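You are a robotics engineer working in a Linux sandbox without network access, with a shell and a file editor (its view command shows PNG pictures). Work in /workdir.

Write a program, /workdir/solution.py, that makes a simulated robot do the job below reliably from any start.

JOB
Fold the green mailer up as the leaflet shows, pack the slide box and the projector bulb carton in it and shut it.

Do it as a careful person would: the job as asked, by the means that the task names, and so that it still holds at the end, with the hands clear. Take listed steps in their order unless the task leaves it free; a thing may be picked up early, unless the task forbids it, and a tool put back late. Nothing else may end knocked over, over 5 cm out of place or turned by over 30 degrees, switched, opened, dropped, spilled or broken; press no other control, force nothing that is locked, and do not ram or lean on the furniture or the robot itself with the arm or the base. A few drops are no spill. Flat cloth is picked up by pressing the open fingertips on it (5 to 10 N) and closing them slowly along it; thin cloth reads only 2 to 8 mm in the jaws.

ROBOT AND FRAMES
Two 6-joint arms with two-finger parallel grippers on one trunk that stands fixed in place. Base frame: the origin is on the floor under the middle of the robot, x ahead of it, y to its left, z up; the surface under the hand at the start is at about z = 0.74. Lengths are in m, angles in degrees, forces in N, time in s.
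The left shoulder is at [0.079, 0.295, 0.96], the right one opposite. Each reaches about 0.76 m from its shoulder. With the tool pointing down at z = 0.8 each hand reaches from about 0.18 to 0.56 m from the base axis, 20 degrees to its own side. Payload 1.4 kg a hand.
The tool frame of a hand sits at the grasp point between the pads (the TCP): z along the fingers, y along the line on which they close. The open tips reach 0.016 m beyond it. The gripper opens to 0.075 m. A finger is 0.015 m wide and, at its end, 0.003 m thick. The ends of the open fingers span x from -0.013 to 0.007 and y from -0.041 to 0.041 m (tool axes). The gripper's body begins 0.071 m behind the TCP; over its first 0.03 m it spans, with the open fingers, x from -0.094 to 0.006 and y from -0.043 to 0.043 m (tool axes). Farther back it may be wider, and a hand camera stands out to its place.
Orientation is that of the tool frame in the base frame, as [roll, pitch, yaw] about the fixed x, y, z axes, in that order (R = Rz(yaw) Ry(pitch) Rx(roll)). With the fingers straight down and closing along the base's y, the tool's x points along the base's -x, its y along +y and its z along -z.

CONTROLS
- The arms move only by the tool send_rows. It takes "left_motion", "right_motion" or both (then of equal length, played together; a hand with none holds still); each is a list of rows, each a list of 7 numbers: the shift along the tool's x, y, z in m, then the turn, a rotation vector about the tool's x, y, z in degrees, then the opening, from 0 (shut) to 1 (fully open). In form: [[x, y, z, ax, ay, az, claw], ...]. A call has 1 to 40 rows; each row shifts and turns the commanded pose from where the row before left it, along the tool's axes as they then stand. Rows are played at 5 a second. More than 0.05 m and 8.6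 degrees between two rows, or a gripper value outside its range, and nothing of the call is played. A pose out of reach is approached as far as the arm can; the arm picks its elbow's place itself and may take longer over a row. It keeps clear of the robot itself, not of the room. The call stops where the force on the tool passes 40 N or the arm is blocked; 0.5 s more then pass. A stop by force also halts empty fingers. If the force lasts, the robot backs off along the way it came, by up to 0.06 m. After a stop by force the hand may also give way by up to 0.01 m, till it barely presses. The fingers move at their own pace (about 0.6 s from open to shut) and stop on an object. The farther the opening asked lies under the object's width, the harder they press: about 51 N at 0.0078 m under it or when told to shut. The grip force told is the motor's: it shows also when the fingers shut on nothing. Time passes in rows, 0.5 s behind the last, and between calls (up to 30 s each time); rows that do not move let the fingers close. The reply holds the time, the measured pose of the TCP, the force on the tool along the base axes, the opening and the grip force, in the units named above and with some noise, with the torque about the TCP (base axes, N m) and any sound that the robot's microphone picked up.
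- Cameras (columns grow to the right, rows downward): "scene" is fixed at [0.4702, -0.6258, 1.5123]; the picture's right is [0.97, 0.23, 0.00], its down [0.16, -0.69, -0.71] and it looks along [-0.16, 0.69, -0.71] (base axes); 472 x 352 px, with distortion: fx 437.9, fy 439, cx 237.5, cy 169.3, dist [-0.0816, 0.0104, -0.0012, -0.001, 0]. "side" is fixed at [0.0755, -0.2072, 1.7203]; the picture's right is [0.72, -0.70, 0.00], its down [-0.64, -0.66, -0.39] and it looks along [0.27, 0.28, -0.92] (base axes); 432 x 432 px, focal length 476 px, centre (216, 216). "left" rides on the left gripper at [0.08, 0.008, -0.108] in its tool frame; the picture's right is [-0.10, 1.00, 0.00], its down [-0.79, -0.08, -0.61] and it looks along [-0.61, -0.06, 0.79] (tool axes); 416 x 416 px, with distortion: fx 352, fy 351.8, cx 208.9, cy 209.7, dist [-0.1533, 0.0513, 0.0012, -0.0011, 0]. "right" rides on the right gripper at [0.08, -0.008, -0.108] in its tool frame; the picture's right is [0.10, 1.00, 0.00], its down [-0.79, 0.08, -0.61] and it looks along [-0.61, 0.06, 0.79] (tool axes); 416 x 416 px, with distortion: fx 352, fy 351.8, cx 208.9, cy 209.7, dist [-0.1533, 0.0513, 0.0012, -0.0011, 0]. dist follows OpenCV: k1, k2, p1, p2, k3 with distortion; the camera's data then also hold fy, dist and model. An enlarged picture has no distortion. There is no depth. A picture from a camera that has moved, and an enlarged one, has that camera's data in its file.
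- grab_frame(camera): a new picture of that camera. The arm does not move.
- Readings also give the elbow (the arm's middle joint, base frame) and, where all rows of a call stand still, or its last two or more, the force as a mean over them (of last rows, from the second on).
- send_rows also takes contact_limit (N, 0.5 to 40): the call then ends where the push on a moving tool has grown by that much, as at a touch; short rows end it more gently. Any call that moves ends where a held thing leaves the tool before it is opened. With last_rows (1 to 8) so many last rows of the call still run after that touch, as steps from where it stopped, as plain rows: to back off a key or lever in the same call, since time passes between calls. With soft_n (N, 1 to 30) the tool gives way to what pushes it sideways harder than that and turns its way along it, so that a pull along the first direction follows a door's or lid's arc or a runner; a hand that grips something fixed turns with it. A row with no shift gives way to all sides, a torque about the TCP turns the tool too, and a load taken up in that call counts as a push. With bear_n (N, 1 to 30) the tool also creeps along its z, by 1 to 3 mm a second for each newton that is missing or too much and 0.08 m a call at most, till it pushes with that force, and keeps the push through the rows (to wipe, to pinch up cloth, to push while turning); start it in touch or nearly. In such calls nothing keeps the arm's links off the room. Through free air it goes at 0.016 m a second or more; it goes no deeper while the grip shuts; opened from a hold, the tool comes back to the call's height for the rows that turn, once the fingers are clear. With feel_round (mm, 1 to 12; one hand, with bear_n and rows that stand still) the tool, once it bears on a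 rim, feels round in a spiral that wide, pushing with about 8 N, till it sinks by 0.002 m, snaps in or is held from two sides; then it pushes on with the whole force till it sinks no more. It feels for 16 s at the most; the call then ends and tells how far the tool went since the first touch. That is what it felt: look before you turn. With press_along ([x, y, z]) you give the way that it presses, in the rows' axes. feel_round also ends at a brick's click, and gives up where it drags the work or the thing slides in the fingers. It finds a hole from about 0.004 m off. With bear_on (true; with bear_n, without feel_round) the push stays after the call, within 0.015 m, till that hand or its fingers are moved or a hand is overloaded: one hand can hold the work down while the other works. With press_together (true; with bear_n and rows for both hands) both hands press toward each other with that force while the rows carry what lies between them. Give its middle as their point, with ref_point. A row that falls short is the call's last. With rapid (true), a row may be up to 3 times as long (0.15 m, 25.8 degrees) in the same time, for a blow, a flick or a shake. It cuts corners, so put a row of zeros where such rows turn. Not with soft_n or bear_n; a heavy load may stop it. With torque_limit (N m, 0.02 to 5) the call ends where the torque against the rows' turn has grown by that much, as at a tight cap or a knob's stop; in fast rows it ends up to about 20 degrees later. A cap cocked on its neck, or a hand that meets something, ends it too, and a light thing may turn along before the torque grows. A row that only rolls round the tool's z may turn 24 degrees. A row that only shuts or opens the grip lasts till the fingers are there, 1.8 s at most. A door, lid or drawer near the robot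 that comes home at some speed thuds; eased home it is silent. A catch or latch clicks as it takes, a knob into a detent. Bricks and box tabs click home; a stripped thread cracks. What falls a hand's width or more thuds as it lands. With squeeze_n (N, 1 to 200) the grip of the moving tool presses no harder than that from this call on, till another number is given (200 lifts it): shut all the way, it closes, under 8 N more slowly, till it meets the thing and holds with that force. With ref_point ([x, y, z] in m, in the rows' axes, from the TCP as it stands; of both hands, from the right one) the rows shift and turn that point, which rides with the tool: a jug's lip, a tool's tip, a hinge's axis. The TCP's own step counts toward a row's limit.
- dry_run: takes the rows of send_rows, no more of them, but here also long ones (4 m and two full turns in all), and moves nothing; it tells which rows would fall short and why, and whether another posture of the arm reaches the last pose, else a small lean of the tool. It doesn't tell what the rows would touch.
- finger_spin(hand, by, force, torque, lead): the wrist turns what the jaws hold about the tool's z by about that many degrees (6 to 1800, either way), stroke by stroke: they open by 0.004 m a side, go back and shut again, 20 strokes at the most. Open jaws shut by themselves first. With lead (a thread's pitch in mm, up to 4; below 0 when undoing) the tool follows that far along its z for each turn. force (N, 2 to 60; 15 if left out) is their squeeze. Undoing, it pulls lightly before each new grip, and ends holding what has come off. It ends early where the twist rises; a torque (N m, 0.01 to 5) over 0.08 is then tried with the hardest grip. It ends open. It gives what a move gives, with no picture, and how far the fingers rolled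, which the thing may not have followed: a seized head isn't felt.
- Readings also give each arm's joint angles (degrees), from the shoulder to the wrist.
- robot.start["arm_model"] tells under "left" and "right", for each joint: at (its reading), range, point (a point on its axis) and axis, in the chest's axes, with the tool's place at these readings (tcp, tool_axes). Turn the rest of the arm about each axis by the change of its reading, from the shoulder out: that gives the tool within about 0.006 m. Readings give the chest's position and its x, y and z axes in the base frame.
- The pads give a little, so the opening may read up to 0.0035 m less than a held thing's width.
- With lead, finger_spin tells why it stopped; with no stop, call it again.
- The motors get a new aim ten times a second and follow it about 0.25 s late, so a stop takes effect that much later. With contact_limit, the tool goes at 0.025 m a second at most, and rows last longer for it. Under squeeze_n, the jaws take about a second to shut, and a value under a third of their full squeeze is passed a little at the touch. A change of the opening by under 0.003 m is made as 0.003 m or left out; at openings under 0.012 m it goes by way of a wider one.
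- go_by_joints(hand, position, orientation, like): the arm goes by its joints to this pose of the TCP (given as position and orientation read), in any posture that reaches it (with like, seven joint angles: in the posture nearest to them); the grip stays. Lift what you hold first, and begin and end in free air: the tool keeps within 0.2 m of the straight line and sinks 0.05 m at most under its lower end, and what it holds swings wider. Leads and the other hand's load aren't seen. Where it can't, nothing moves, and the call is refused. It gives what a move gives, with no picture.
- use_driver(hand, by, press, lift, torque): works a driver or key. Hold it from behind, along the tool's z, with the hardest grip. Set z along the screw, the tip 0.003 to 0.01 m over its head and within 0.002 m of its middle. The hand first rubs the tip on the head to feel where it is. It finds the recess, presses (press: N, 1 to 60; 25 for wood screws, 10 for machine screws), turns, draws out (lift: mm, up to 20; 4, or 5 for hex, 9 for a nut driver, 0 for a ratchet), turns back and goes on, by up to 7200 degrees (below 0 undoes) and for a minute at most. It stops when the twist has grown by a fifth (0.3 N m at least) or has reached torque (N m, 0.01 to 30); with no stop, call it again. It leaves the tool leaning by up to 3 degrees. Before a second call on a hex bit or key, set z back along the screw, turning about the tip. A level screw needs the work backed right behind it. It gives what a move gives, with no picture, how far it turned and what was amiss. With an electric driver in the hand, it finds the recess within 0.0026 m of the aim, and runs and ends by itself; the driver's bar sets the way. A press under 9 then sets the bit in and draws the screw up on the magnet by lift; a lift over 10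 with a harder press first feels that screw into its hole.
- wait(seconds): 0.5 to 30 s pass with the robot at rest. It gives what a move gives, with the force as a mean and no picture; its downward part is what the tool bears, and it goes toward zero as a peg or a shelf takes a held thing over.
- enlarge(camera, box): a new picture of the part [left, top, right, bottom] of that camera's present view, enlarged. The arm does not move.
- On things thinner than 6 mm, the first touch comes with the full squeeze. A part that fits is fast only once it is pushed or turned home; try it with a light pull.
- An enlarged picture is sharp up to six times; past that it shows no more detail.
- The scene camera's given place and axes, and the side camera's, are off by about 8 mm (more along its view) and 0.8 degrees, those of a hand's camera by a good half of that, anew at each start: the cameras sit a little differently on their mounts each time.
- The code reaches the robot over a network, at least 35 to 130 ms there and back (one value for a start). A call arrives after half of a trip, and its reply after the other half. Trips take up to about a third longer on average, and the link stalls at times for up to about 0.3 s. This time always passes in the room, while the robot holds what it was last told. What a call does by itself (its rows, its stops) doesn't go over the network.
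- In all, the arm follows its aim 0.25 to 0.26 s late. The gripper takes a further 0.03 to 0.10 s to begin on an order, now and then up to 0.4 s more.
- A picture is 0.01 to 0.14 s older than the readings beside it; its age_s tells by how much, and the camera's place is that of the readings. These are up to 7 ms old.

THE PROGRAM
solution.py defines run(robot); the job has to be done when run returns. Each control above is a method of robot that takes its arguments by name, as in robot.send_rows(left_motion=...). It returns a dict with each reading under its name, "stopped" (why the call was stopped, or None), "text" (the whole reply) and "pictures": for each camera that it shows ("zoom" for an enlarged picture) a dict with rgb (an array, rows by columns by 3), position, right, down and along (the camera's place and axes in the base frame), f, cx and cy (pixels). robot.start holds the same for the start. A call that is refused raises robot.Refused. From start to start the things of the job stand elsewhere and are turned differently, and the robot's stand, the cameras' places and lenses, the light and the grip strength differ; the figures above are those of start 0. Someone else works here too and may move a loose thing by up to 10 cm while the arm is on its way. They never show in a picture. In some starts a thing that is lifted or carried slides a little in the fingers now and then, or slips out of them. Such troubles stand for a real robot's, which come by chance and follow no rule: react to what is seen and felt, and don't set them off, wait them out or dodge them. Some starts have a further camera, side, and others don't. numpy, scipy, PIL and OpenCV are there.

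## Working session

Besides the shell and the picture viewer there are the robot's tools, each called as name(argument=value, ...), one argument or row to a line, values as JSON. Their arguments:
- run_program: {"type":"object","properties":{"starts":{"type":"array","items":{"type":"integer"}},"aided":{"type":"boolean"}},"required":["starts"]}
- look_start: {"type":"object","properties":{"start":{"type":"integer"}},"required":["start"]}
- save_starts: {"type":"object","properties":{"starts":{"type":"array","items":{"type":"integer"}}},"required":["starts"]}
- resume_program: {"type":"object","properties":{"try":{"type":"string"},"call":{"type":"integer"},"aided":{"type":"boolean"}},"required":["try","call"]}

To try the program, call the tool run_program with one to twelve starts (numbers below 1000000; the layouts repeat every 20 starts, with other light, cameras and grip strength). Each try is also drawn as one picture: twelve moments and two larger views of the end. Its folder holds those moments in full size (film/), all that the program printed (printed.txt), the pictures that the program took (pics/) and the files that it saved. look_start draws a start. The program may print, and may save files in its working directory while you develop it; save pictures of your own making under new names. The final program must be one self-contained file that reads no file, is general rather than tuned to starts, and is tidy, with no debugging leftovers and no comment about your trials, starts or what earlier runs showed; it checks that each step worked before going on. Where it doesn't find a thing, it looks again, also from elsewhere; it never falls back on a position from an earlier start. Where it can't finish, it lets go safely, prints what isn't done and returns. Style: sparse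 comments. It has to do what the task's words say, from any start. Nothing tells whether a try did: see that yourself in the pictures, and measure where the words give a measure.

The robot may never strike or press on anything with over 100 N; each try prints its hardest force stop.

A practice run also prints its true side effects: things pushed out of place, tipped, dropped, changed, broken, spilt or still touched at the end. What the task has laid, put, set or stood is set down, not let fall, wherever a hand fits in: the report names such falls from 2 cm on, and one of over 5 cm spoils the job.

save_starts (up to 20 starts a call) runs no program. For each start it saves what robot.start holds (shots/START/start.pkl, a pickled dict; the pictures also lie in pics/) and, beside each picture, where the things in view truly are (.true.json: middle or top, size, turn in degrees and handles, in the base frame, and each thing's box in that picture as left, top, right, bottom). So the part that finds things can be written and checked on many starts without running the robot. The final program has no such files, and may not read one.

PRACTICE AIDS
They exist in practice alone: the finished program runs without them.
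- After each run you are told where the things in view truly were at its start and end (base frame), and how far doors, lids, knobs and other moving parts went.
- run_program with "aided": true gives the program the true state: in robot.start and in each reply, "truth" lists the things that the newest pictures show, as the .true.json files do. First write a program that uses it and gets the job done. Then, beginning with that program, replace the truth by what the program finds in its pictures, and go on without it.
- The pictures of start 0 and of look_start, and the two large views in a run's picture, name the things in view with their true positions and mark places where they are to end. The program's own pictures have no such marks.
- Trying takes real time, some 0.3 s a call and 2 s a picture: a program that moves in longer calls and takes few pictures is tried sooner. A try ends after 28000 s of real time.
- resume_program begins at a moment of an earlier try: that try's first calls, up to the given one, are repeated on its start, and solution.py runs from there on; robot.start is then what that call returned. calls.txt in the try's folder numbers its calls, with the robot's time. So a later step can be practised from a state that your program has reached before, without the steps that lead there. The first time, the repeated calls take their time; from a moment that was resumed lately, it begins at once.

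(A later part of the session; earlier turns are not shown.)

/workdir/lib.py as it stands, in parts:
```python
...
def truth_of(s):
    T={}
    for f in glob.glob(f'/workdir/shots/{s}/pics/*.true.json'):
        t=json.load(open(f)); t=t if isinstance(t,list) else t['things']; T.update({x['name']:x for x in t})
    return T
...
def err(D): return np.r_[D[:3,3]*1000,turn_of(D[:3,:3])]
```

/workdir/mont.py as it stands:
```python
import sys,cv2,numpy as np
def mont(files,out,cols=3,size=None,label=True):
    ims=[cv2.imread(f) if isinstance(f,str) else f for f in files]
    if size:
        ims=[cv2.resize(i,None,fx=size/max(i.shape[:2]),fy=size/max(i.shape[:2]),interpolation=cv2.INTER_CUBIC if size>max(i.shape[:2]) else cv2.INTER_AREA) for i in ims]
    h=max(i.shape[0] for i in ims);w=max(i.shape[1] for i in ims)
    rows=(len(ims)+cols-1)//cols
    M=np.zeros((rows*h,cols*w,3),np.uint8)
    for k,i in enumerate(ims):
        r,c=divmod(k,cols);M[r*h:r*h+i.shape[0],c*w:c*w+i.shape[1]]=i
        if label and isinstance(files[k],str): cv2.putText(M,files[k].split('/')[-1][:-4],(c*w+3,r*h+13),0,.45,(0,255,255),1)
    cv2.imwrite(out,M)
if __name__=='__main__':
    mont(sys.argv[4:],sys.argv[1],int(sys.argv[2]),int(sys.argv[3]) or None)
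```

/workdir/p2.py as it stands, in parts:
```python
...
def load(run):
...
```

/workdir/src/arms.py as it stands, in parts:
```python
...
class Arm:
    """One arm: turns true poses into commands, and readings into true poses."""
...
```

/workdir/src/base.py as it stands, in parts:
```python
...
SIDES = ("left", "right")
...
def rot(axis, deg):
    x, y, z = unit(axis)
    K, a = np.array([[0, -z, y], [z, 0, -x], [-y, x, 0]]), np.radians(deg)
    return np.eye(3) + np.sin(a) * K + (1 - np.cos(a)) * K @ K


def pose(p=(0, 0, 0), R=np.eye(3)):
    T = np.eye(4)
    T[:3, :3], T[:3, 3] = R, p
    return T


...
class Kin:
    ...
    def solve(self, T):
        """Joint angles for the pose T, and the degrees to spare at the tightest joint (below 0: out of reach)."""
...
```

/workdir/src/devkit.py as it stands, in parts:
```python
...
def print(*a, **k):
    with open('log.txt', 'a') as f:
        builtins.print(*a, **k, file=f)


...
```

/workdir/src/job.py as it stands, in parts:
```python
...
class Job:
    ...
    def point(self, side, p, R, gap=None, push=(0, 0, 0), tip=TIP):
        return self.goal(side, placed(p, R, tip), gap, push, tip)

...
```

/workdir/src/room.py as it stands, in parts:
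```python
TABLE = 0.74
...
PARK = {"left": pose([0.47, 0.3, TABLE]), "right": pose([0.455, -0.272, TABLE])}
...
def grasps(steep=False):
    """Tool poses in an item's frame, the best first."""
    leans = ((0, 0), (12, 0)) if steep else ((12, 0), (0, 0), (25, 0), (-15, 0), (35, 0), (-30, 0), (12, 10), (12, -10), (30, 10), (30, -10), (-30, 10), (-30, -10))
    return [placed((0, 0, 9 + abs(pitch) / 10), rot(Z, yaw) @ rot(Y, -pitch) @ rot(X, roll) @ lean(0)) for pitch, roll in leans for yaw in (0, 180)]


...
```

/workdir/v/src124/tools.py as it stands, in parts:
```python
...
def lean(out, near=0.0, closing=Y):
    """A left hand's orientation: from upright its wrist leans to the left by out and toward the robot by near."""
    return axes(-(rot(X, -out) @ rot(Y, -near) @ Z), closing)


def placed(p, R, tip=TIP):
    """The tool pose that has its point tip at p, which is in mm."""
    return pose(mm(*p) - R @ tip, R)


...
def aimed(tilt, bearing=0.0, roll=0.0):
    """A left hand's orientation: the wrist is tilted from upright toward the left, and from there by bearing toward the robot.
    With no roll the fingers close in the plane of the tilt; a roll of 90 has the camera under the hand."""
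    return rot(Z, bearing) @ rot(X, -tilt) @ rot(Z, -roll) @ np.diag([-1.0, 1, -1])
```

run_program(
  starts=[0,1,6,8,11,15,16,19],
  aided=true,
)

```text
start 0: the program ran to its end; ended at 465 s after 275 calls; force stops 0; side effects: none; picture: runs/125_start0/film.png
truly, at the start (base frame, m): green mailer middle [0.27, 0.08, 0.741], turned -87.0 degrees; slide box middle [0.387, 0.28, 0.749], turned 113.0 degrees; green mailer inside top [0.274, 0.08, 0.743], turned -87.0 degrees; projector bulb carton middle [0.422, -0.182, 0.749], turned -169.0 degrees; cartridge fuse middle [0.271, -0.48, 0.761], turned -90.0 degrees; cartridge fuse middle [0.319, -0.48, 0.761], turned -90.0 degrees; main plug middle [0.39, -0.48, 0.772], turned -90.0 degrees; fuse parts board middle [0.3, -0.48, 0.752], turned -90.0 degrees; green mailer left back ear middle [0.348, 0.186, 0.741], turned to 0.0 degrees (shut 90.0, open 0.0); green mailer left wall top middle [0.264, 0.231, 0.741], turned to -0.0 degrees (shut 90.0, open 0.0); green mailer left outer wall middle [0.265, 0.196, 0.741], turned to -0.0 degrees (shut 90.0, open 0.0); green mailer left inner wall middle [0.262, 0.266, 0.741], turned to -0.0 degrees (shut 90.0, open 0.0); green mailer left lid wing middle [0.432, 0.183, 0.741], turned to 0.0 degrees (shut 90.0, open 0.0); green mailer back wall middle [0.354, 0.083, 0.741], turned to -0.0 degrees (shut 90.0, open 0.0); green mailer left front ear middle [0.183, 0.179, 0.741], turned to -0.0 degrees (shut 90.0, open 0.0); green mailer lid middle [0.437, 0.087, 0.741], turned to -0.0 degrees (shut 90.0, open 0.0)
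truly, at the end (base frame, m): green mailer middle [0.282, 0.002, 0.741], turned -90.0 degrees; slide box middle [0.465, 0.3, 0.749], turned -179.0 degrees; green mailer inside top [0.286, 0.002, 0.743], turned -90.0 degrees; projector bulb carton middle [0.45, -0.27, 0.749], turned -180.0 degrees; cartridge fuse middle [0.271, -0.48, 0.761], turned -90.0 degrees; cartridge fuse middle [0.319, -0.48, 0.761], turned -90.0 degrees; knurled panel nut middle [0.21, -0.451, 0.755], turned -90.0 degrees; main plug middle [0.39, -0.48, 0.772], turned -90.0 degrees; fuse parts board middle [0.3, -0.48, 0.752], turned -90.0 degrees; scrap tray middle [0.4, 0.515, 0.754], turned -90.0 degrees; worn impeller middle [0.22, 0.56, 0.753], turned -90.0 degrees; green mailer left inner wall middle [0.282, 0.189, 0.742], turned to 0.2 degrees (shut 90.0, open 0.0); green mailer right inner wall middle [0.282, -0.185, 0.742], turned to -0.0 degrees (shut 90.0, open 0.0); pump strainer middle [0.325, 0.75, 0.904], turned -90.0 degrees; pump housing middle [0.334, 0.742, 0.869], turned -90.0 degrees; green mailer left wall top middle [0.282, 0.154, 0.742], turned to 0.4 degrees (shut 90.0, open 0.0)
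truly, parts that move: green mailer left back ear turns from 90 (shut) to 0 (open) degrees: 0 at the start, 0 to 121.5 on the way, 51.1 at the end; green mailer left wall top turns from 90 (shut) to 0 (open) degrees: -0 at the start, -0.3 to 0.4 on the way, 0.4 at the end; green mailer left outer wall turns from 90 (shut) to 0 (open) degrees: -0 at the start, -0.1 to 0.3 on the way, 0 at the end; green mailer left inner wall turns from 90 (shut) to 0 (open) degrees: -0 at the start, -0 to 0.5 on the way, 0.2 at the end; green mailer left lid wing turns from 90 (shut) to 0 (open) degrees: 0 at the start, 0 to 0.2 on the way, 0.2 at the end; green mailer back wall turns from 90 (shut) to 0 (open) degrees: -0 at the start, -0 to 0.4 on the way, 0 at the end; green mailer left front ear turns from 90 (shut) to 0 (open) degrees: -0 at the start, -0 to -0 on the way, 0 at the end; green mailer lid turns from 90 (shut) to 0 (open) degrees: -0 at the start, -0.5 to 0.1 on the way, 0 at the end

start 1: the program ran to its end; ended at 160 s after 149 calls; force stops 0; side effects: none; picture: runs/125_start1/film.png
truly, at the start (base frame, m): green mailer middle [0.289, -0.032, 0.741], turned -78.0 degrees; slide box middle [0.599, 0.169, 0.749], turned 170.0 degrees; green mailer inside top [0.293, -0.032, 0.743], turned -78.0 degrees; projector bulb carton middle [0.365, -0.361, 0.749], turned 165.0 degrees; steel wing nut middle [0.344, 0.596, 0.917], turned -90.0 degrees; pump strainer middle [0.375, 0.65, 0.904], turned -90.0 degrees; pump housing middle [0.384, 0.642, 0.869], turned -90.0 degrees; pump gasket middle [0.375, 0.65, 0.841], turned -90.0 degrees; pump motor middle [0.375, 0.65, 0.828], turned -90.0 degrees; worn impeller middle [0.27,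 0.46, 0.753], turned -90.0 degrees; scrap tray middle [0.45, 0.415, 0.754], turned -90.0 degrees; green mailer right inner wall middle [0.328, -0.215, 0.741], turned to -0.0 degrees (shut 90.0, open 0.0); green mailer right wall top middle [0.32, -0.181, 0.741], turned to -0.0 degrees (shut 90.0, open 0.0); green mailer right outer wall middle [0.313, -0.146, 0.741], turned to -0.0 degrees (shut 90.0, open 0.0); green mailer right back ear middle [0.391, -0.116, 0.741], turned to 0.0 degrees (shut 90.0, open 0.0); green mailer right front ear middle [0.23, -0.15, 0.741], turned to -0.0 degrees (shut 90.0, open 0.0)
truly, at the end (base frame, m): green mailer middle [0.302, 0.01, 0.742], turned -91.0 degrees; slide box middle [0.671, 0.133, 0.749], turned 172.0 degrees; green mailer inside top [0.306, 0.01, 0.743], turned -91.0 degrees; projector bulb carton middle [0.365, -0.361, 0.749], turned 165.0 degrees; worn impeller middle [0.27, 0.46, 0.753], turned -90.0 degrees; cartridge fuse middle [0.321, -0.58, 0.761], turned -90.0 degrees; cartridge fuse middle [0.369, -0.58, 0.761], turned -90.0 degrees; scrap tray middle [0.45, 0.415, 0.754], turned -90.0 degrees; fuse parts board middle [0.35, -0.58, 0.752], turned -90.0 degrees; pump motor middle [0.375, 0.65, 0.828], turned -90.0 degrees; main plug middle [0.44, -0.58, 0.772], turned -90.0 degrees; green mailer left inner wall middle [0.304, 0.197, 0.742], turned to -0.0 degrees (shut 90.0, open 0.0); green mailer right inner wall middle [0.3, -0.177, 0.742], turned to -0.0 degrees (shut 90.0, open 0.0); green mailer left wall top middle [0.304, 0.162, 0.742], turned to 0.5 degrees (shut 90.0, open 0.0); green mailer right wall top middle [0.3, -0.142, 0.742], turned to 0.5 degrees (shut 90.0, open 0.0); green mailer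 left outer wall middle [0.303, 0.126, 0.742], turned to -0.0 degrees (shut 90.0, open 0.0)
truly, parts that move: green mailer right inner wall turns from 90 (shut) to 0 (open) degrees: -0 at the start, -0 to -0 on the way, -0 at the end; green mailer right wall top turns from 90 (shut) to 0 (open) degrees: -0 at the start, -0 to 0.6 on the way, 0.5 at the end; green mailer right outer wall turns from 90 (shut) to 0 (open) degrees: -0 at the start, -0.1 to -0 on the way, -0 at the end; green mailer right back ear turns from 90 (shut) to 0 (open) degrees: 0 at the start, 0 to 0 on the way, 0 at the end; green mailer right front ear turns from 90 (shut) to 0 (open) degrees: -0 at the start, -0 to -0 on the way, 0 at the end; green mailer left inner wall turns from 90 (shut) to 0 (open) degrees: -0 at the start, -0 to -0 on the way, -0 at the end; green mailer back wall turns from 90 (shut) to 0 (open) degrees: -0 at the start, -0 to -0 on the way, -0 at the end; green mailer lid turns from 90 (shut) to 0 (open) degrees: -0 at the start, -0 to -0 on the way, 0 at the end

start 6: the program ran to its end; ended at 414 s after 249 calls; force stops 0; side effects: none; picture: runs/125_start6/film.png
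truly, at the start (base frame, m): green mailer middle [0.283, 0.184, 0.741], turned -124.0 degrees; slide box middle [0.484, 0.311, 0.749], turned 95.0 degrees; green mailer inside top [0.287, 0.181, 0.743], turned -124.0 degrees; projector bulb carton middle [0.302, -0.078, 0.749], turned -52.0 degrees; green mailer right back ear middle [0.295, 0.053, 0.741], turned to 0.0 degrees (shut 90.0, open 0.0); green mailer right wall top middle [0.199, 0.058, 0.741], turned to -0.0 degrees (shut 90.0, open 0.0); green mailer right inner wall middle [0.179, 0.029, 0.741], turned to -0.0 degrees (shut 90.0, open 0.0); green mailer right outer wall middle [0.219, 0.087, 0.741], turned to -0.0 degrees (shut 90.0, open 0.0); green mailer right lid wing middle [0.368, 0.012, 0.741], turned to 0.0 degrees (shut 90.0, open 0.0); green mailer back wall middle [0.353, 0.137, 0.741], turned to -0.0 degrees (shut 90.0, open 0.0); green mailer left front ear middle [0.272, 0.315, 0.741], turned to -0.0 degrees (shut 90.0, open 0.0); green mailer lid middle [0.422, 0.091, 0.741], turned to -0.0 degrees (shut 90.0, open 0.0); green mailer left inner wall middle [0.387, 0.339, 0.741], turned to -0.0 degrees (shut 90.0, open 0.0); green mailer left wall top middle [0.368, 0.31, 0.741], turned to -0.0 degrees (shut 90.0, open 0.0); green mailer right front ear middle [0.158, 0.144, 0.741], turned to -0.0 degrees (shut 90.0, open 0.0); green mailer left outer wall middle [0.348, 0.28, 0.741], turned to -0.0 degrees (shut 90.0, open 0.0)
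truly, at the end (base frame, m): green mailer middle [0.28, 0.002, 0.741], turned -92.0 degrees; slide box middle [0.484, 0.311, 0.749], turned 95.0 degrees; green mailer inside top [0.284, 0.002, 0.743], turned -92.0 degrees; projector bulb carton middle [0.459, -0.275, 0.749], turned -1.0 degrees; cartridge fuse middle [0.271, -0.38, 0.761], turned -90.0 degrees; cartridge fuse middle [0.319, -0.38, 0.761], turned -90.0 degrees; main plug middle [0.39, -0.38, 0.772], turned -90.0 degrees; knurled panel nut middle [0.21, -0.409, 0.755], turned -90.0 degrees; fuse parts board middle [0.3, -0.38, 0.752], turned -90.0 degrees; knurled panel nut middle [0.21, -0.351, 0.755], turned -90.0 degrees; panel cover middle [0.208, -0.63, 0.751], turned -90.0 degrees; fuse panel middle [0.375, -0.63, 0.763], turned -90.0 degrees; green mailer left inner wall middle [0.287, 0.188, 0.742], turned to 0.2 degrees (shut 90.0, open 0.0); green mailer right inner wall middle [0.274, -0.185, 0.742], turned to -0.1 degrees (shut 90.0, open 0.0); green mailer left wall top middle [0.285, 0.153, 0.742], turned to 0.5 degrees (shut 90.0, open 0.0); green mailer right wall top middle [0.275, -0.15, 0.742], turned to 0.2 degrees (shut 90.0, open 0.0)
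truly, parts that move: green mailer right back ear turns from 90 (shut) to 0 (open) degrees: 0 at the start, 0 to 0.4 on the way, 0.3 at the end; green mailer right wall top turns from 90 (shut) to 0 (open) degrees: -0 at the start, -0 to 0.5 on the way, 0.2 at the end; green mailer right inner wall turns from 90 (shut) to 0 (open) degrees: -0 at the start, -0.1 to -0 on the way, -0.1 at the end; green mailer right outer wall turns from 90 (shut) to 0 (open) degrees: -0 at the start, -0 to 0.1 on the way, 0 at the end; green mailer right lid wing turns from 90 (shut) to 0 (open) degrees: 0 at the start, 0 to 0.1 on the way, 0.1 at the end; green mailer back wall turns from 90 (shut) to 0 (open) degrees: -0 at the start, -0 to 1 on the way, 0 at the end; green mailer left front ear turns from 90 (shut) to 0 (open) degrees: -0 at the start, -0 to 0.1 on the way, 0.1 at the end; green mailer lid turns from 90 (shut) to 0 (open) degrees: -0 at the start, -1.2 to 0.2 on the way, 0 at the end

start 8: the program ran to its end; ended at 509 s after 304 calls; force stops 1, the hardest at 40 N; side effects: none; picture: runs/125_start8/film.png
truly, at the start (base frame, m): green mailer middle [0.279, -0.001, 0.741], turned -83.0 degrees; slide box middle [0.383, 0.339, 0.749], turned -109.0 degrees; green mailer inside top [0.283, 0.0, 0.743], turned -83.0 degrees; projector bulb carton middle [0.42, -0.165, 0.749], turned -68.0 degrees; main plug middle [0.39, -0.38, 0.772], turned -90.0 degrees; green mailer left back ear middle [0.349, 0.111, 0.741], turned to 0.0 degrees (shut 90.0, open 0.0); cartridge fuse middle [0.319, -0.38, 0.761], turned -90.0 degrees; green mailer left inner wall middle [0.256, 0.185, 0.741], turned to -0.0 degrees (shut 90.0, open 0.0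); green mailer left wall top middle [0.261, 0.15, 0.741], turned to -0.0 degrees (shut 90.0, open 0.0); cartridge fuse middle [0.271, -0.38, 0.761], turned -90.0 degrees; fuse parts board middle [0.3, -0.38, 0.752], turned -90.0 degrees; green mailer left lid wing middle [0.432, 0.115, 0.741], turned to 0.0 degrees (shut 90.0, open 0.0); green mailer left outer wall middle [0.265, 0.114, 0.741], turned to -0.0 degrees (shut 90.0, open 0.0); fuse panel middle [0.375, -0.63, 0.763], turned -90.0 degrees; green mailer back wall middle [0.363, 0.01, 0.741], turned to -0.0 degrees (shut 90.0, open 0.0); knurled panel nut middle [0.21, -0.351, 0.755], turned -90.0 degrees
truly, at the end (base frame, m): green mailer middle [0.302, 0.019, 0.741], turned -94.0 degrees; slide box middle [0.473, 0.303, 0.749], turned 180.0 degrees; green mailer inside top [0.306, 0.019, 0.743], turned -94.0 degrees; projector bulb carton middle [0.454, -0.268, 0.749], turned 1.0 degrees; cartridge fuse middle [0.271, -0.38, 0.761], turned -90.0 degrees; cartridge fuse middle [0.319, -0.38, 0.761], turned -90.0 degrees; main plug middle [0.39, -0.38, 0.772], turned -90.0 degrees; knurled panel nut middle [0.21, -0.409, 0.755], turned -90.0 degrees; fuse parts board middle [0.3, -0.38, 0.752], turned -90.0 degrees; knurled panel nut middle [0.21, -0.351, 0.755], turned -90.0 degrees; green mailer left inner wall middle [0.316, 0.206, 0.742], turned to -0.0 degrees (shut 90.0, open 0.0); scrap tray middle [0.4, 0.615, 0.754], turned -90.0 degrees; panel cover middle [0.208, -0.63, 0.751], turned -90.0 degrees; fuse panel middle [0.375, -0.63, 0.763], turned -90.0 degrees; worn impeller middle [0.22, 0.66, 0.753], turned -90.0 degrees; green mailer right inner wall middle [0.287, -0.167, 0.742], turned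 to -0.0 degrees (shut 90.0, open 0.0)
truly, parts that move: green mailer left back ear turns from 90 (shut) to 0 (open) degrees: 0 at the start, 0 to 123.8 on the way, 55.5 at the end; green mailer left inner wall turns from 90 (shut) to 0 (open) degrees: -0 at the start, -0 to -0 on the way, -0 at the end; green mailer left wall top turns from 90 (shut) to 0 (open) degrees: -0 at the start, -0 to 0.5 on the way, 0.4 at the end; green mailer left lid wing turns from 90 (shut) to 0 (open) degrees: 0 at the start, 0 to 0.4 on the way, 0.3 at the end; green mailer left outer wall turns from 90 (shut) to 0 (open) degrees: -0 at the start, -0.1 to 0.2 on the way, 0 at the end; green mailer back wall turns from 90 (shut) to 0 (open) degrees: -0 at the start, -0 to 11.7 on the way, 0 at the end; green mailer right inner wall turns from 90 (shut) to 0 (open) degrees: -0 at the start, -0 to -0 on the way, -0 at the end; green mailer right wall top turns from 90 (shut) to 0 (open) degrees: -0 at the start, -0 to 0.7 on the way, 0.6 at the end

start 11: the program ran to its end; ended at 474 s after 275 calls; force stops 0; side effects: none; picture: runs/125_start11/film.png
truly, at the start (base frame, m): green mailer middle [0.34, -0.076, 0.741], turned -68.0 degrees; slide box middle [0.517, 0.194, 0.749], turned 38.0 degrees; green mailer inside top [0.344, -0.074, 0.743], turned -68.0 degrees; projector bulb carton middle [0.588, -0.203, 0.749], turned -11.0 degrees; steel wing nut middle [0.394, 0.646, 0.917], turned -90.0 degrees; knurled panel nut middle [0.31, -0.559, 0.755], turned -90.0 degrees; knurled panel nut middle [0.31, -0.501, 0.755], turned -90.0 degrees; cartridge fuse middle [0.371, -0.53, 0.761], turned -90.0 degrees; worn impeller middle [0.32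, 0.51, 0.753], turned -90.0 degrees; cartridge fuse middle [0.419, -0.53, 0.761], turned -90.0 degrees; pump strainer middle [0.425, 0.7, 0.904], turned -90.0 degrees; pump housing middle [0.434, 0.692, 0.869], turned -90.0 degrees; fuse parts board middle [0.4, -0.53, 0.752], turned -90.0 degrees; pump gasket middle [0.425, 0.7, 0.841], turned -90.0 degrees; steel wing nut middle [0.487, 0.7, 0.917], turned -90.0 degrees; scrap tray middle [0.5, 0.465, 0.754], turned -90.0 degrees
truly, at the end (base frame, m): green mailer middle [0.314, 0.015, 0.741], turned -92.0 degrees; slide box middle [0.463, 0.3, 0.749], turned 1.0 degrees; green mailer inside top [0.318, 0.015, 0.743], turned -92.0 degrees; projector bulb carton middle [0.453, -0.27, 0.749], turned 1.0 degrees; knurled panel nut middle [0.31, -0.501, 0.755], turned -90.0 degrees; worn impeller middle [0.32, 0.51, 0.753], turned -90.0 degrees; cartridge fuse middle [0.371, -0.53, 0.761], turned -90.0 degrees; knurled panel nut middle [0.31, -0.559, 0.755], turned -90.0 degrees; steel wing nut middle [0.394, 0.646, 0.917], turned -90.0 degrees; cartridge fuse middle [0.419, -0.53, 0.761], turned -90.0 degrees; fuse parts board middle [0.4, -0.53, 0.752], turned -90.0 degrees; main plug middle [0.49, -0.53, 0.772], turned -90.0 degrees; green mailer left inner wall middle [0.32, 0.202, 0.742], turned to -0.0 degrees (shut 90.0, open 0.0); scrap tray middle [0.5, 0.465, 0.754], turned -90.0 degrees; pump strainer middle [0.425, 0.7, 0.904], turned -90.0 degrees; pump housing middle [0.434, 0.692, 0.869], turned -90.0 degrees
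truly, parts that move: green mailer right inner wall turns from 90 (shut) to 0 (open) degrees: -0 at the start, -0 to 0.3 on the way, 0.2 at the end; green mailer right front ear turns from 90 (shut) to 0 (open) degrees: -0 at the start, -0 to 0.1 on the way, 0.1 at the end; green mailer back wall turns from 90 (shut) to 0 (open) degrees: -0 at the start, -0 to 6.4 on the way, 0 at the end; green mailer left back ear turns from 90 (shut) to 0 (open) degrees: 0 at the start, 0 to 119 on the way, 53.5 at the end; green mailer lid turns from 90 (shut) to 0 (open) degrees: -0 at the start, -0.1 to 0.2 on the way, -0 at the end; green mailer right back ear turns from 90 (shut) to 0 (open) degrees: 0 at the start, 0 to 0.2 on the way, 0.1 at the end; green mailer left outer wall turns from 90 (shut) to 0 (open) degrees: -0 at the start, -0.1 to 0.1 on the way, 0 at the end; green mailer right outer wall turns from 90 (shut) to 0 (open) degrees: -0 at the start, -0.1 to 0.1 on the way, 0 at the end

start 15: the program ran to its end; ended at 448 s after 249 calls; force stops 0; side effects: none; picture: runs/125_start15/film.png
truly, at the start (base frame, m): green mailer middle [0.316, 0.019, 0.741], turned -95.0 degrees; slide box middle [0.566, 0.312, 0.749], turned 92.0 degrees; green mailer inside top [0.32, 0.019, 0.743], turned -95.0 degrees; projector bulb carton middle [0.577, -0.217, 0.749], turned 15.0 degrees; knurled panel nut middle [0.31, -0.459, 0.755], turned -90.0 degrees; knurled panel nut middle [0.31, -0.401, 0.755], turned -90.0 degrees; cartridge fuse middle [0.371, -0.43, 0.761], turned -90.0 degrees; cartridge fuse middle [0.419, -0.43, 0.761], turned -90.0 degrees; fuse parts board middle [0.4, -0.43, 0.752], turned -90.0 degrees; main plug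 middle [0.49, -0.43, 0.772], turned -90.0 degrees; worn impeller middle [0.32, 0.61, 0.753], turned -90.0 degrees; panel cover middle [0.308, -0.68, 0.751], turned -90.0 degrees; green mailer right inner wall middle [0.3, -0.167, 0.741], turned to -0.0 degrees (shut 90.0, open 0.0); scrap tray middle [0.5, 0.565, 0.754], turned -90.0 degrees; fuse panel middle [0.475, -0.68, 0.763], turned -90.0 degrees; pump strainer middle [0.425, 0.8, 0.904], turned -90.0 degrees
truly, at the end (base frame, m): green mailer middle [0.304, 0.007, 0.741], turned -91.0 degrees; slide box middle [0.566, 0.312, 0.749], turned 92.0 degrees; green mailer inside top [0.308, 0.007, 0.743], turned -91.0 degrees; projector bulb carton middle [0.443, -0.275, 0.749], turned 0.0 degrees; knurled panel nut middle [0.31, -0.401, 0.755], turned -90.0 degrees; knurled panel nut middle [0.31, -0.459, 0.755], turned -90.0 degrees; cartridge fuse middle [0.371, -0.43, 0.761], turned -90.0 degrees; cartridge fuse middle [0.419, -0.43, 0.761], turned -90.0 degrees; fuse parts board middle [0.4, -0.43, 0.752], turned -90.0 degrees; main plug middle [0.49, -0.43, 0.772], turned -90.0 degrees; worn impeller middle [0.32, 0.61, 0.753], turned -90.0 degrees; green mailer left inner wall middle [0.307, 0.194, 0.742], turned to -0.0 degrees (shut 90.0, open 0.0); green mailer right inner wall middle [0.302, -0.179, 0.742], turned to -0.1 degrees (shut 90.0, open 0.0); panel cover middle [0.308, -0.68, 0.751], turned -90.0 degrees; green mailer left wall top middle [0.306, 0.159, 0.742], turned to 0.4 degrees (shut 90.0, open 0.0); scrap tray middle [0.5, 0.565, 0.754], turned -90.0 degrees
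truly, parts that move: green mailer right inner wall turns from 90 (shut) to 0 (open) degrees: -0 at the start, -0.1 to -0 on the way, -0.1 at the end; green mailer left inner wall turns from 90 (shut) to 0 (open) degrees: -0 at the start, -0 to -0 on the way, -0 at the end; green mailer left wall top turns from 90 (shut) to 0 (open) degrees: -0 at the start, -0 to 0.5 on the way, 0.4 at the end; green mailer back wall turns from 90 (shut) to 0 (open) degrees: -0 at the start, -0 to 3.1 on the way, 0 at the end; green mailer right back ear turns from 90 (shut) to 0 (open) degrees: 0 at the start, 0 to 0.2 on the way, 0.2 at the end; green mailer left back ear turns from 90 (shut) to 0 (open) degrees: 0 at the start, 0 to 120.3 on the way, 54 at the end; green mailer lid turns from 90 (shut) to 0 (open) degrees: -0 at the start, -0.5 to 0.1 on the way, 0 at the end; green mailer right outer wall turns from 90 (shut) to 0 (open) degrees: -0 at the start, -0.1 to 0.1 on the way, 0.1 at the end

start 16: the program ran to its end; ended at 461 s after 260 calls; force stops 0; side effects: none; picture: runs/125_start16/film.png
truly, at the start (base frame, m): green mailer middle [0.414, -0.036, 0.741], turned -57.0 degrees; slide box middle [0.598, 0.247, 0.749], turned -161.0 degrees; green mailer inside top [0.417, -0.034, 0.743], turned -57.0 degrees; projector bulb carton middle [0.622, -0.124, 0.749], turned -128.0 degrees; green mailer front wall middle [0.344, -0.082, 0.741], turned to 0.0 degrees (shut 90.0, open 0.0); green mailer right front ear middle [0.401, -0.168, 0.741], turned to -0.0 degrees (shut 90.0, open 0.0); green mailer left front ear middle [0.288, 0.004, 0.741], turned to -0.0 degrees (shut 90.0, open 0.0); green mailer right outer wall middle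 [0.477, -0.133, 0.741], turned to -0.0 degrees (shut 90.0, open 0.0); steel wing nut middle [0.444, 0.646, 0.917], turned -90.0 degrees; green mailer left outer wall middle [0.35, 0.06, 0.741], turned to -0.0 degrees (shut 90.0, open 0.0); green mailer right wall top middle [0.497, -0.163, 0.741], turned to -0.0 degrees (shut 90.0, open 0.0); worn impeller middle [0.37, 0.51, 0.753], turned -90.0 degrees; green mailer right inner wall middle [0.516, -0.193, 0.741], turned to -0.0 degrees (shut 90.0, open 0.0); green mailer left wall top middle [0.33, 0.09, 0.741], turned to -0.0 degrees (shut 90.0, open 0.0); green mailer back wall middle [0.484, 0.01, 0.741], turned to -0.0 degrees (shut 90.0, open 0.0); green mailer right back ear middle [0.539, -0.077, 0.741], turned to 0.0 degrees (shut 90.0, open 0.0)
truly, at the end (base frame, m): green mailer middle [0.312, 0.017, 0.742], turned -94.0 degrees; slide box middle [0.458, 0.298, 0.749], turned -178.0 degrees; green mailer inside top [0.316, 0.017, 0.743], turned -94.0 degrees; projector bulb carton middle [0.444, -0.272, 0.749], turned 179.0 degrees; knurled panel nut middle [0.36, -0.501, 0.755], turned -90.0 degrees; knurled panel nut middle [0.36, -0.559, 0.755], turned -90.0 degrees; cartridge fuse middle [0.421, -0.53, 0.761], turned -90.0 degrees; steel wing nut middle [0.444, 0.646, 0.917], turned -90.0 degrees; cartridge fuse middle [0.469, -0.53, 0.761], turned -90.0 degrees; fuse parts board middle [0.45, -0.53, 0.752], turned -90.0 degrees; green mailer left inner wall middle [0.325, 0.203, 0.742], turned to -0.0 degrees (shut 90.0, open 0.0); green mailer right inner wall middle [0.3, -0.169, 0.742], turned to -0.0 degrees (shut 90.0, open 0.0); green mailer left wall top middle [0.323, 0.169, 0.742],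 turned to 0.4 degrees (shut 90.0, open 0.0); main plug middle [0.54, -0.53, 0.772], turned -90.0 degrees; pump strainer middle [0.475, 0.7, 0.904], turned -90.0 degrees; scrap tray middle [0.55, 0.465, 0.754], turned -90.0 degrees
truly, parts that move: green mailer front wall turns from 90 (shut) to 0 (open) degrees: 0 at the start, -2.1 to 0.1 on the way, 0.1 at the end; green mailer right front ear turns from 90 (shut) to 0 (open) degrees: -0 at the start, -0 to 0.1 on the way, 0.1 at the end; green mailer left front ear turns from 90 (shut) to 0 (open) degrees: -0 at the start, -0 to 0.2 on the way, 0.2 at the end; green mailer right outer wall turns from 90 (shut) to 0 (open) degrees: -0 at the start, -0.1 to 0.1 on the way, 0 at the end; green mailer left outer wall turns from 90 (shut) to 0 (open) degrees: -0 at the start, -0.1 to 0.1 on the way, 0 at the end; green mailer right wall top turns from 90 (shut) to 0 (open) degrees: -0 at the start, -0 to 0.6 on the way, 0.3 at the end; green mailer right inner wall turns from 90 (shut) to 0 (open) degrees: -0 at the start, -0 to -0 on the way, -0 at the end; green mailer left wall top turns from 90 (shut) to 0 (open) degrees: -0 at the start, -0 to 0.6 on the way, 0.4 at the end

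start 19: the program ran to its end; ended at 471 s after 274 calls; force stops 0; side effects: none; picture: runs/125_start19/film.png
truly, at the start (base frame, m): green mailer middle [0.247, -0.025, 0.741], turned -65.0 degrees; slide box middle [0.377, 0.215, 0.749], turned -173.0 degrees; green mailer inside top [0.251, -0.024, 0.743], turned -65.0 degrees; projector bulb carton middle [0.482, -0.277, 0.749], turned -90.0 degrees; cartridge fuse middle [0.319, -0.53, 0.761], turned -90.0 degrees; main plug middle [0.39, -0.53, 0.772], turned -90.0 degrees; cartridge fuse middle [0.271, -0.53, 0.761], turned -90.0 degrees; fuse parts board middle [0.3, -0.53, 0.752], turned -90.0 degrees; green mailer left back ear middle [0.279, 0.103, 0.741], turned to 0.0 degrees (shut 90.0, open 0.0); green mailer left lid wing middle [0.358, 0.131, 0.741], turned to 0.0 degrees (shut 90.0, open 0.0); knurled panel nut middle [0.21, -0.559, 0.755], turned -90.0 degrees; knurled panel nut middle [0.21, -0.501, 0.755], turned -90.0 degrees; green mailer back wall middle [0.324, 0.01, 0.741], turned to -0.0 degrees (shut 90.0, open 0.0); green mailer lid middle [0.398, 0.045, 0.741], turned to -0.0 degrees (shut 90.0, open 0.0); green mailer left outer wall middle [0.199, 0.08, 0.741], turned to -0.0 degrees (shut 90.0, open 0.0); green mailer left wall top middle [0.184, 0.113, 0.741], turned to -0.0 degrees (shut 90.0, open 0.0)
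truly, at the end (base frame, m): green mailer middle [0.274, -0.003, 0.741], turned -90.0 degrees; slide box middle [0.473, 0.296, 0.749], turned 179.0 degrees; green mailer inside top [0.278, -0.003, 0.743], turned -90.0 degrees; projector bulb carton middle [0.452, -0.274, 0.749], turned 0.0 degrees; steel wing nut middle [0.294, 0.646, 0.917], turned -90.0 degrees; cartridge fuse middle [0.271, -0.53, 0.761], turned -90.0 degrees; knurled panel nut middle [0.21, -0.501, 0.755], turned -90.0 degrees; cartridge fuse middle [0.319, -0.53, 0.761], turned -90.0 degrees; main plug middle [0.39, -0.53, 0.772], turned -90.0 degrees; fuse parts board middle [0.3, -0.53, 0.752], turned -90.0 degrees; worn impeller middle [0.22, 0.51, 0.753], turned -90.0 degrees; scrap tray middle [0.4, 0.465, 0.754], turned -90.0 degrees; knurled panel nut middle [0.21, -0.559, 0.755], turned -90.0 degrees; pump strainer middle [0.325, 0.7, 0.904], turned -90.0 degrees; pump housing middle [0.334, 0.692, 0.869], turned -90.0 degrees; pump gasket middle [0.325, 0.7, 0.841], turned -90.0 degrees
truly, parts that move: green mailer left back ear turns from 90 (shut) to 0 (open) degrees: 0 at the start, 0 to 122 on the way, 51.1 at the end; green mailer left lid wing turns from 90 (shut) to 0 (open) degrees: 0 at the start, 0 to 0.3 on the way, 0.2 at the end; green mailer back wall turns from 90 (shut) to 0 (open) degrees: -0 at the start, -0 to 9.8 on the way, 0 at the end; green mailer lid turns from 90 (shut) to 0 (open) degrees: -0 at the start, -0.2 to 0.1 on the way, 0 at the end; green mailer left outer wall turns from 90 (shut) to 0 (open) degrees: -0 at the start, -0.1 to 0.1 on the way, 0 at the end; green mailer left wall top turns from 90 (shut) to 0 (open) degrees: -0 at the start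, -0 to 0.5 on the way, 0.5 at the end; green mailer right inner wall turns from 90 (shut) to 0 (open) degrees: -0 at the start, -0 to -0 on the way, -0 at the end; green mailer right wall top turns from 90 (shut) to 0 (open) degrees: -0 at the start, -0 to 0.7 on the way, 0.5 at the end
```

```bash
cd /workdir; for s in 15 6 1; do echo "### $s"; awk 'p{print} $1=="=="&&$2=="survey"{p=1}' runs/125_start$s/log.txt | cut -c1-150 | head -60; done; diff <(sed -n '/def lift_back/,/def over_back/p' src/job_old4.py) /dev/null | cut -c3- | head -70
```

```text
### 15
 @67 item slide 1.00 [571 315 740] [-3 -1 1 -0]
 @72 item bulb  0.95 [583 -212 740] [-2 -0 1 0]
 @75 locate [321 21] -4   
lag [-6 -4][3 2 6] [-5 -6][1 3 8]
lag [-2 0][4 2 7] [-3 -2][1 4 8]
 @87 slide [306 -0] 0   
 @90 item bulb  0.92 [584 -213 740] [-2 -1 1 -1]
picked r [277 -214 10] e [-2 -1 -5] g39.2 
put r [147 -272 10] e [-6 -1 -4] g39.2 
 @97 item bulb  0.94 [450 -271 740] [-2 -1 1 1]
== square 98 t=116
pry1 l [80 91 2] e [1 1 -2] g70.3 [0 1 22]
pry2 l [80 87 19] e [-0 -2 -7] g43.7 
 @107 step [305 -3] 0   Lbaea=19
wedged l [96 79 32] e [-2 -2 -1] g60.5 
under l [102 61 53] e [1 5 -2] g60.5 
raised l [-2 64 58] e [-33 5 -12] g60.5 
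 @122 lift_back [313 -5] -4   ba=0 Lbaea=45
wedged l [96 79 32] e [-2 -4 1] g60.5 
under l [102 61 53] e [-1 2 9] g60.5 
raised l [-2 64 58] e [-31 3 -11] g60.5 
 @137 lift_back [314 -4] -4   ba=0 Lbaea=46
wedged l [96 79 32] e [-3 -3 1] g60.5 
under l [102 61 53] e [-2 1 9] g60.5 
raised l [-2 64 58] e [-30 2 -12] g60.5 
 @152 lift_back [316 -2] -5   ba=0 Lbaea=48
lag [-10 0][4 0 6] [2 -2][-1 -3 8]
lag [-2 0][5 0 8] [2 -2][-2 -2 8]
 @164 slide [305 2] -0   
wedged l [96 79 32] e [-2 -3 1] g59.8 
under l [102 61 53] e [-3 1 7] g59.8 
raised l [-2 64 58] e [-32 4 -12] g59.8 
 @179 lift_back [306 4] -0   ba=0 Lbaea=50
wedged l [96 79 32] e [-2 -4 0] g59.8 
under l [102 61 53] e [-2 1 8] g59.8 
raised l [-2 64 58] e [-32 4 -13] g59.8 
 @194 lift_back [307 6] -0   ba=0 Lbaea=50
wedged l [96 79 32] e [-1 -4 1] g59.8 
under l [102 61 53] e [-2 0 7] g59.8 
raised l [-2 64 58] e [-33 4 -13] g59.8 
 @209 lift_back [308 7] -1   ba=0 Lbaea=50/53
wedged l [96 79 32] e [-3 -4 -1] g59.8 
under l [102 61 53] e [-2 0 7] g59.8 
raised l [-2 64 58] e [-32 4 -13] g59.8 
 @224 lift_back [309 9] -1   ba=0 Lbaea=50/54
wedged l [96 79 32] e [-2 -3 -1] g59.8 
under l [102 61 53] e [-3 1 6] g59.8 
raised l [-2 64 58] e [-31 3 -13] g59.8 
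 @239 lift_back [310 11] -1   ba=0 Lbaea=50/54
TROUBLE the crease 'back' does not stay folded
### 6
 @67 item slide 1.00 [475 312 740] [-0 1 1 -1]
 @73 item bulb  0.99 [294 -75 740] [-3 0 1 -1]
 @76 item bulb  0.90 [295 -75 740] [-2 1 1 -0]
picked r [160 -205 9] e [-0 -0 -2] g39.0 
put r [403 -280 9] e [-3 -3 -3] g39.0 
 @85 item bulb  1.00 [451 -271 740] [-3 3 1 1]
 @88 locate [274 186] -34   
lag [-7 -4][2 3 7] [-3 -6][-1 4 5]
lag [-4 1][3 4 8] [-3 -2][2 5 6]
 @100 slide [266 72] -15   
lag [-6 -7][2 3 8] [-2 -6][-1 3 6]
lag [-3 0][2 3 9] [-5 -0][-0 4 6]
 @112 slide [268 -9] 0   
== square 113 t=132
pry1 l [80 91 2] e [1 1 -2] g69.0 
pry2 l [80 87 19] e [2 -2 -8] g43.5 
 @123 step [268 -10] 0   Lbaea=18
wedged l [96 79 32] e [-3 0 -1] g59.7 
under l [102 61 53] e [-3 2 7] g59.5 
raised l [59 61 77] e [-16 -1 1] g59.5 
 @138 lift_back [270 -8] -1   ba=0 Lbaea=45
wedged l [96 79 32] e [-2 -2 2] g59.5 
under l [102 61 53] e [-3 2 6] g59.5 
raised l [59 61 77] e [-13 -0 1] g59.5 
 @152 lift_back [271 -5] -1   ba=0 Lbaea=47
wedged l [96 79 32] e [-4 -4 1] g59.5 
under l [102 61 53] e [-3 1 8] g59.5 
raised l [59 61 77] e [-17 0 2] g59.5 
 @166 lift_back [271 -5] -1   ba=0 Lbaea=48
wedged l [96 79 32] e [-2 -3 3] g59.5 
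under l [102 61 53] e [-4 1 7] g59.5 
raised l [59 61 77] e [-16 -0 2] g59.5 
 @181 lift_back [271 -3] -1   ba=0 Lbaea=47
wedged l [96 79 32] e [-3 -3 3] g59.5 
under l [102 61 53] e [-3 0 8] g59.5 
raised l [59 61 77] e [-17 -2 3] g59.5 
 @195 lift_back [271 -1] -1   ba=0 Lbaea=46
wedged l [96 79 32] e [-2 -4 3] g59.5 
under l [102 61 53] e [-3 1 8] g59.5 
raised l [59 61 77] e [-16 -1 3] g59.5 
 @209 lift_back [271 0] -2   ba=0 Lbaea=47
wedged l [96 79 32] e [-3 -4 2] g59.5 
under l [102 61 53] e [-3 1 8] g59.5 
raised l [59 61 77] e [-17 -2 2] g59.5 
 @224 lift_back [272 1] -2   ba=0 Lbaea=48
wedged l [96 79 32] e [-2 -3 3] g59.5 
under l [102 61 53] e [-3 1 8] g59.5 
raised l [59 61 77] e [-16 -2 3] g59.5 
 @239 lift_back [272 3] -2   ba=0 Lbaea=48
TROUBLE the crease 'back' does not stay folded
### 1
 @66 item slide 1.00 [606 163 740] [3 -1 1 1]
 @71 item bulb  0.84 [369 -365 740] [0 0 1 1]
 @74 locate [296 -37] 11   
lag [0 9][-3 -3 6] [-6 8][2 -2 11]
lag [-4 1][-1 -3 6] [-2 1][3 -3 9]
 @86 slide [310 7] -1   
 @89 item slide 0.44 [639 142 740] [31 -6 1 1]
 @94 item slide 0.91 [679 128 740] [2 -3 1 -0]
Drawing back, as there is no place for the slide box.
 @105 locate [309 10] -1   
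 @106 item slide 1.00 [679 126 740] [2 -0 1 -0]
Drawing back, as there is no place for the slide box.
 @116 locate [310 7] -1   
 @117 item slide 1.00 [679 126 740] [3 -0 1 -0]
Drawing back, as there is no place for the slide box.
 @127 locate [310 7] -1   
 @128 item slide 1.00 [679 126 740] [3 -0 1 -0]
Drawing back, as there is no place for the slide box.
 @138 locate [310 8] -1   
 @139 item slide 1.00 [679 126 740] [3 -0 1 -0]
TROUBLE the slide box stays in the way
38d0
    def lift_back(self):
        """A finger slips under the ear and lifts the back wall, as far as the holding hand leaves it room."""
        gap, room = 0.06, self.frame[0, 3] > 0.29
        tip, most = pad(gap), 120 if room else 70

        def finger(a, v=66):
            R = aimed(np.interp(a, (70, 120), (81, 71)), np.interp(a, (70, 100), (5, -2)), np.clip(a - 42, 0, 70))
            return self.point("left", behind(1, a, 55, v, 2), R, gap, fold_force(1, a, 55, 15), tip)

        def wedge(p, tilt, push=(0, 0, 0)):
            return self.point("left", p, aimed(tilt, 5), gap, push, tip)

        self.move("left", self.point("left", (70, 165, 70), aimed(30, 25), gap, tip=tip), wedge((95, 150, 25), 69))
        self.hold("right", -24 if room else 268 - 1000 * self.frame[0, 3], 62, lean(42, 0, X), 0.05)
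        self.move("left", wedge((95, 142, 1), 69), wedge((95, 140, 1), 69, (0, 0, -1.5)), wedge((95, 110, 1), 69, (0, -1.5, -1.5)), wedge((95, 90, 4), 69, (0, -2, 0)), step=0.008)
        log('wedged', 'left')
        self.against("left", [wedge((95, 88, 12), 71, (0, -1, 2)), wedge((95, 86, 20), 75, (0, -1, 2.5))] + [finger(a) for a in np.linspace(27, most, most // 9)])
        self.arms.wait(8)
        log('raised', 'left')
        self.against("left", [slack(finger(*k)) for k in ((0.66 * most,), (0.54 * most,), (0.42 * most,), (0.42 * most, 150))])
        self.rise("right", 0.03)
        self.move("left", self.point("left", (60, 200, 120), aimed(45, -20)))
        self.see({"back": (0, 90)})

    def raise_back(self):
        def step(attempt):
            if self.angle["back"] < 12:
                self.pry_back(attempt)
            if self.angle["back"] > 20 and self.frame[0, 3] < 0.29:
                self.drag(station(0.305))
            edge = at(panel_poses(np.eye(4), self.angle)["left back ear"], mm(95, 127, 0))[2]
            log(f'edge {1000 * edge:.0f}')
            if edge > 0.0037:
                self.lift_back()

        self.insist("back", 44, step, 9)

    def over_back(self):
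```

```bash
cd /workdir; cat > g2.py <<'EOF'
from lib import *
st=pickle.load(open('shots/18/start.pkl','rb')); A={s:Arm(s,st) for s in SIDES}
def ok(s,T): return all(A[s].solve(pose(Z*l)@T)[1]>4 for l in (0,.05))
def gr(leans,offs): return [placed((o*np.sign(p)*(1 if yaw==0 else -1),0,9+abs(p)/10),rot(Z,yaw)@rot(Y,-p)@rot(X,r)@lean(0)) for p,r in leans for yaw in (0,180) for o in offs]
L0=((12, 0), (0, 0), (25, 0), (-15, 0), (35, 0), (-30, 0), (12, 10), (12, -10), (30, 10), (30, -10), (-30, 10), (-30, -10))
G0=gr(L0,[0]); G1=gr(L0+((45,0),(45,10),(45,-10),(-45,0),(-45,10),(-45,-10)),[0,-25])
for t in (0,15,30,45,55,65):
    print(t,[max(d for d in np.arange(.3,.8,.005) if A['left'].solve(placed((60+1000*d,300,z),aimed(t,90)))[1]>4) for z in (745,760,800)])
rng=np.random.default_rng(0); D=[];R=[]
for k in range(20):
    T=truth_of(k)
    for n,s in (('slide box','left'),('projector bulb carton','right')):
        c=np.array(T[n]['centre']); b=A[s].kin.point[0]; D.append(np.linalg.norm((c-b)[:2]))
        for _ in range(15):
            a=rng.uniform(0,360); p=c+rot(Z,a)@X*rng.uniform(.05,.1); P=pose([*p[:2],TABLE],rot(Z,T[n]['yaw']+rng.uniform(-15,15)))
            R.append((np.linalg.norm((p-b)[:2]),any(ok(s,P@G) for G in G0),any(ok(s,P@G) for G in G1)))
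print(np.sort(D)); R=np.array(R); print(R[:,1:].mean(0)); print(np.sort(R[R[:,2]==0,0]))
EOF
python3 g2.py
```

```text
0 [np.float64(0.5250000000000001), np.float64(0.5250000000000001), np.float64(0.5200000000000002)]
15 [np.float64(0.5950000000000002), np.float64(0.5900000000000003), np.float64(0.5850000000000002)]
30 [np.float64(0.6550000000000002), np.float64(0.6550000000000002), np.float64(0.6550000000000002)]
45 [np.float64(0.7100000000000004), np.float64(0.7100000000000004), np.float64(0.7100000000000004)]
55 [np.float64(0.7350000000000003), np.float64(0.7350000000000003), np.float64(0.7400000000000004)]
65 [np.float64(0.7500000000000004), np.float64(0.7500000000000004), np.float64(0.7600000000000005)]
[0.31 0.33 0.33 0.33 0.33 0.34 0.35 0.38 0.38 0.41 0.41 0.42 0.42 0.42 0.43 0.44 0.44 0.44 0.45 0.45 0.46 0.47 0.47 0.48 0.48 0.49 0.49 0.5  0.51 0.51 0.51 0.52 0.52 0.52 0.54 0.54 0.55 0.55 0.59
 0.59]
[0.98 1.  ]
[0.59]
```

```bash
cd /workdir; cat > g3.py <<'EOF'
from lib import *
import pickle
ck=pickle.load(open('runs/125_start1/cp_survey.pkl','rb'))
st=pickle.load(open('shots/1/start.pkl','rb')); a=Arm('left',st); a.stand=ck[5]['left']['stand']; print(a.kin.point[0], err(a.stand), st['chest position'])
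T=pose([.679,.126,TABLE],rot(Z,172))
for G in grasps()[:12]: print([round(a.solve(pose(Z*l)@P@G)[1]) for P in (T,PARK['left'],PARK['left']@pose(R=rot(Z,180))) for l in (0,.07)])
EOF
python3 g3.py
```

```text
[0.06 0.3  0.92] [13.33  1.06 -1.82  0.22 -0.96 -0.  ] [0.0001, 0.0002, 0.9598]
[-212, -229, 59, 47, -62, -62]
[-173, -191, -62, -62, 59, 47]
[-113, -129, 38, 27, -62, -62]
[-276, -293, -62, -62, 38, 27]
[-326, -342, 60, 64, -62, -62]
[-71, -87, -62, -62, 60, 64]
[-54, -54, 7, -6, -62, -62]
[-410, -423, -62, -62, 7, -6]
[-415, -428, 48, 52, -62, -62]
[-1, -14, -62, -62, 48, 52]
[-54, -54, -71, -77, -62, -62]
[-540, -545, -62, -62, -71, -77]
```

```bash
cd /workdir; cat >> g2.py <<'EOF'
def gr2(leans): return [placed((o*np.sign(p)*(1 if yaw==0 else -1),0,9+abs(p)/10),rot(Z,yaw)@rot(Y,-p)@rot(X,r)@lean(0)) for p,r,o in leans for yaw in (0,180)]
for nm,GG in (('G0',G0),('G1',G1)):
  for yaw in range(-90,91,15):
    print(nm,yaw,round(max(d for d in np.arange(.4,.75,.01) if any(ok('left',pose([.06+d,.3,TABLE],rot(Z,yaw))@G) for G in GG)),2),end='; ')
  print()
for k in range(20):
    T=truth_of(k)
    for n,s in (('slide box','left'),('projector bulb carton','right')):
        c=np.array(T[n]['centre'])-A[s].kin.point[0]
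        if np.linalg.norm(c[:2])>.46: print(k,n[:5],round(np.linalg.norm(c[:2]),2),round((T[n]['yaw']-np.degrees(np.arctan2(c[1],c[0]))+90)%180-90),end=' | ')
EOF
sed -i 's/^for t in (0,15/for t in () and (0,15/; s/range(15):/range(1):/' g2.py; python3 g2.py | tail -3
```

```text
G0 -90 0.56; G0 -75 0.59; G0 -60 0.6; G0 -45 0.61; G0 -30 0.62; G0 -15 0.63; G0 0 0.63; G0 15 0.63; G0 30 0.62; G0 45 0.61; G0 60 0.6; G0 75 0.59; G0 90 0.56; 
G1 -90 0.56; G1 -75 0.6; G1 -60 0.64; G1 -45 0.68; G1 -30 0.7; G1 -15 0.7; G1 0 0.7; G1 15 0.7; G1 30 0.7; G1 45 0.68; G1 60 0.64; G1 75 0.6; G1 90 0.56; 
1 slide 0.55 4 | 2 proje 0.51 5 | 3 proje 0.49 32 | 4 slide 0.59 -5 | 5 slide 0.48 68 | 5 proje 0.52 -13 | 7 slide 0.55 -16 | 9 proje 0.51 18 | 10 slide 0.5 0 | 11 slide 0.47 51 | 11 proje 0.54 -21 | 12 slide 0.48 10 | 13 proje 0.47 -69 | 14 slide 0.52 -63 | 15 slide 0.51 -89 | 15 proje 0.52 6 | 16 slide 0.54 25 | 16 proje 0.59 35 | 18 proje 0.49 -66 | 
```

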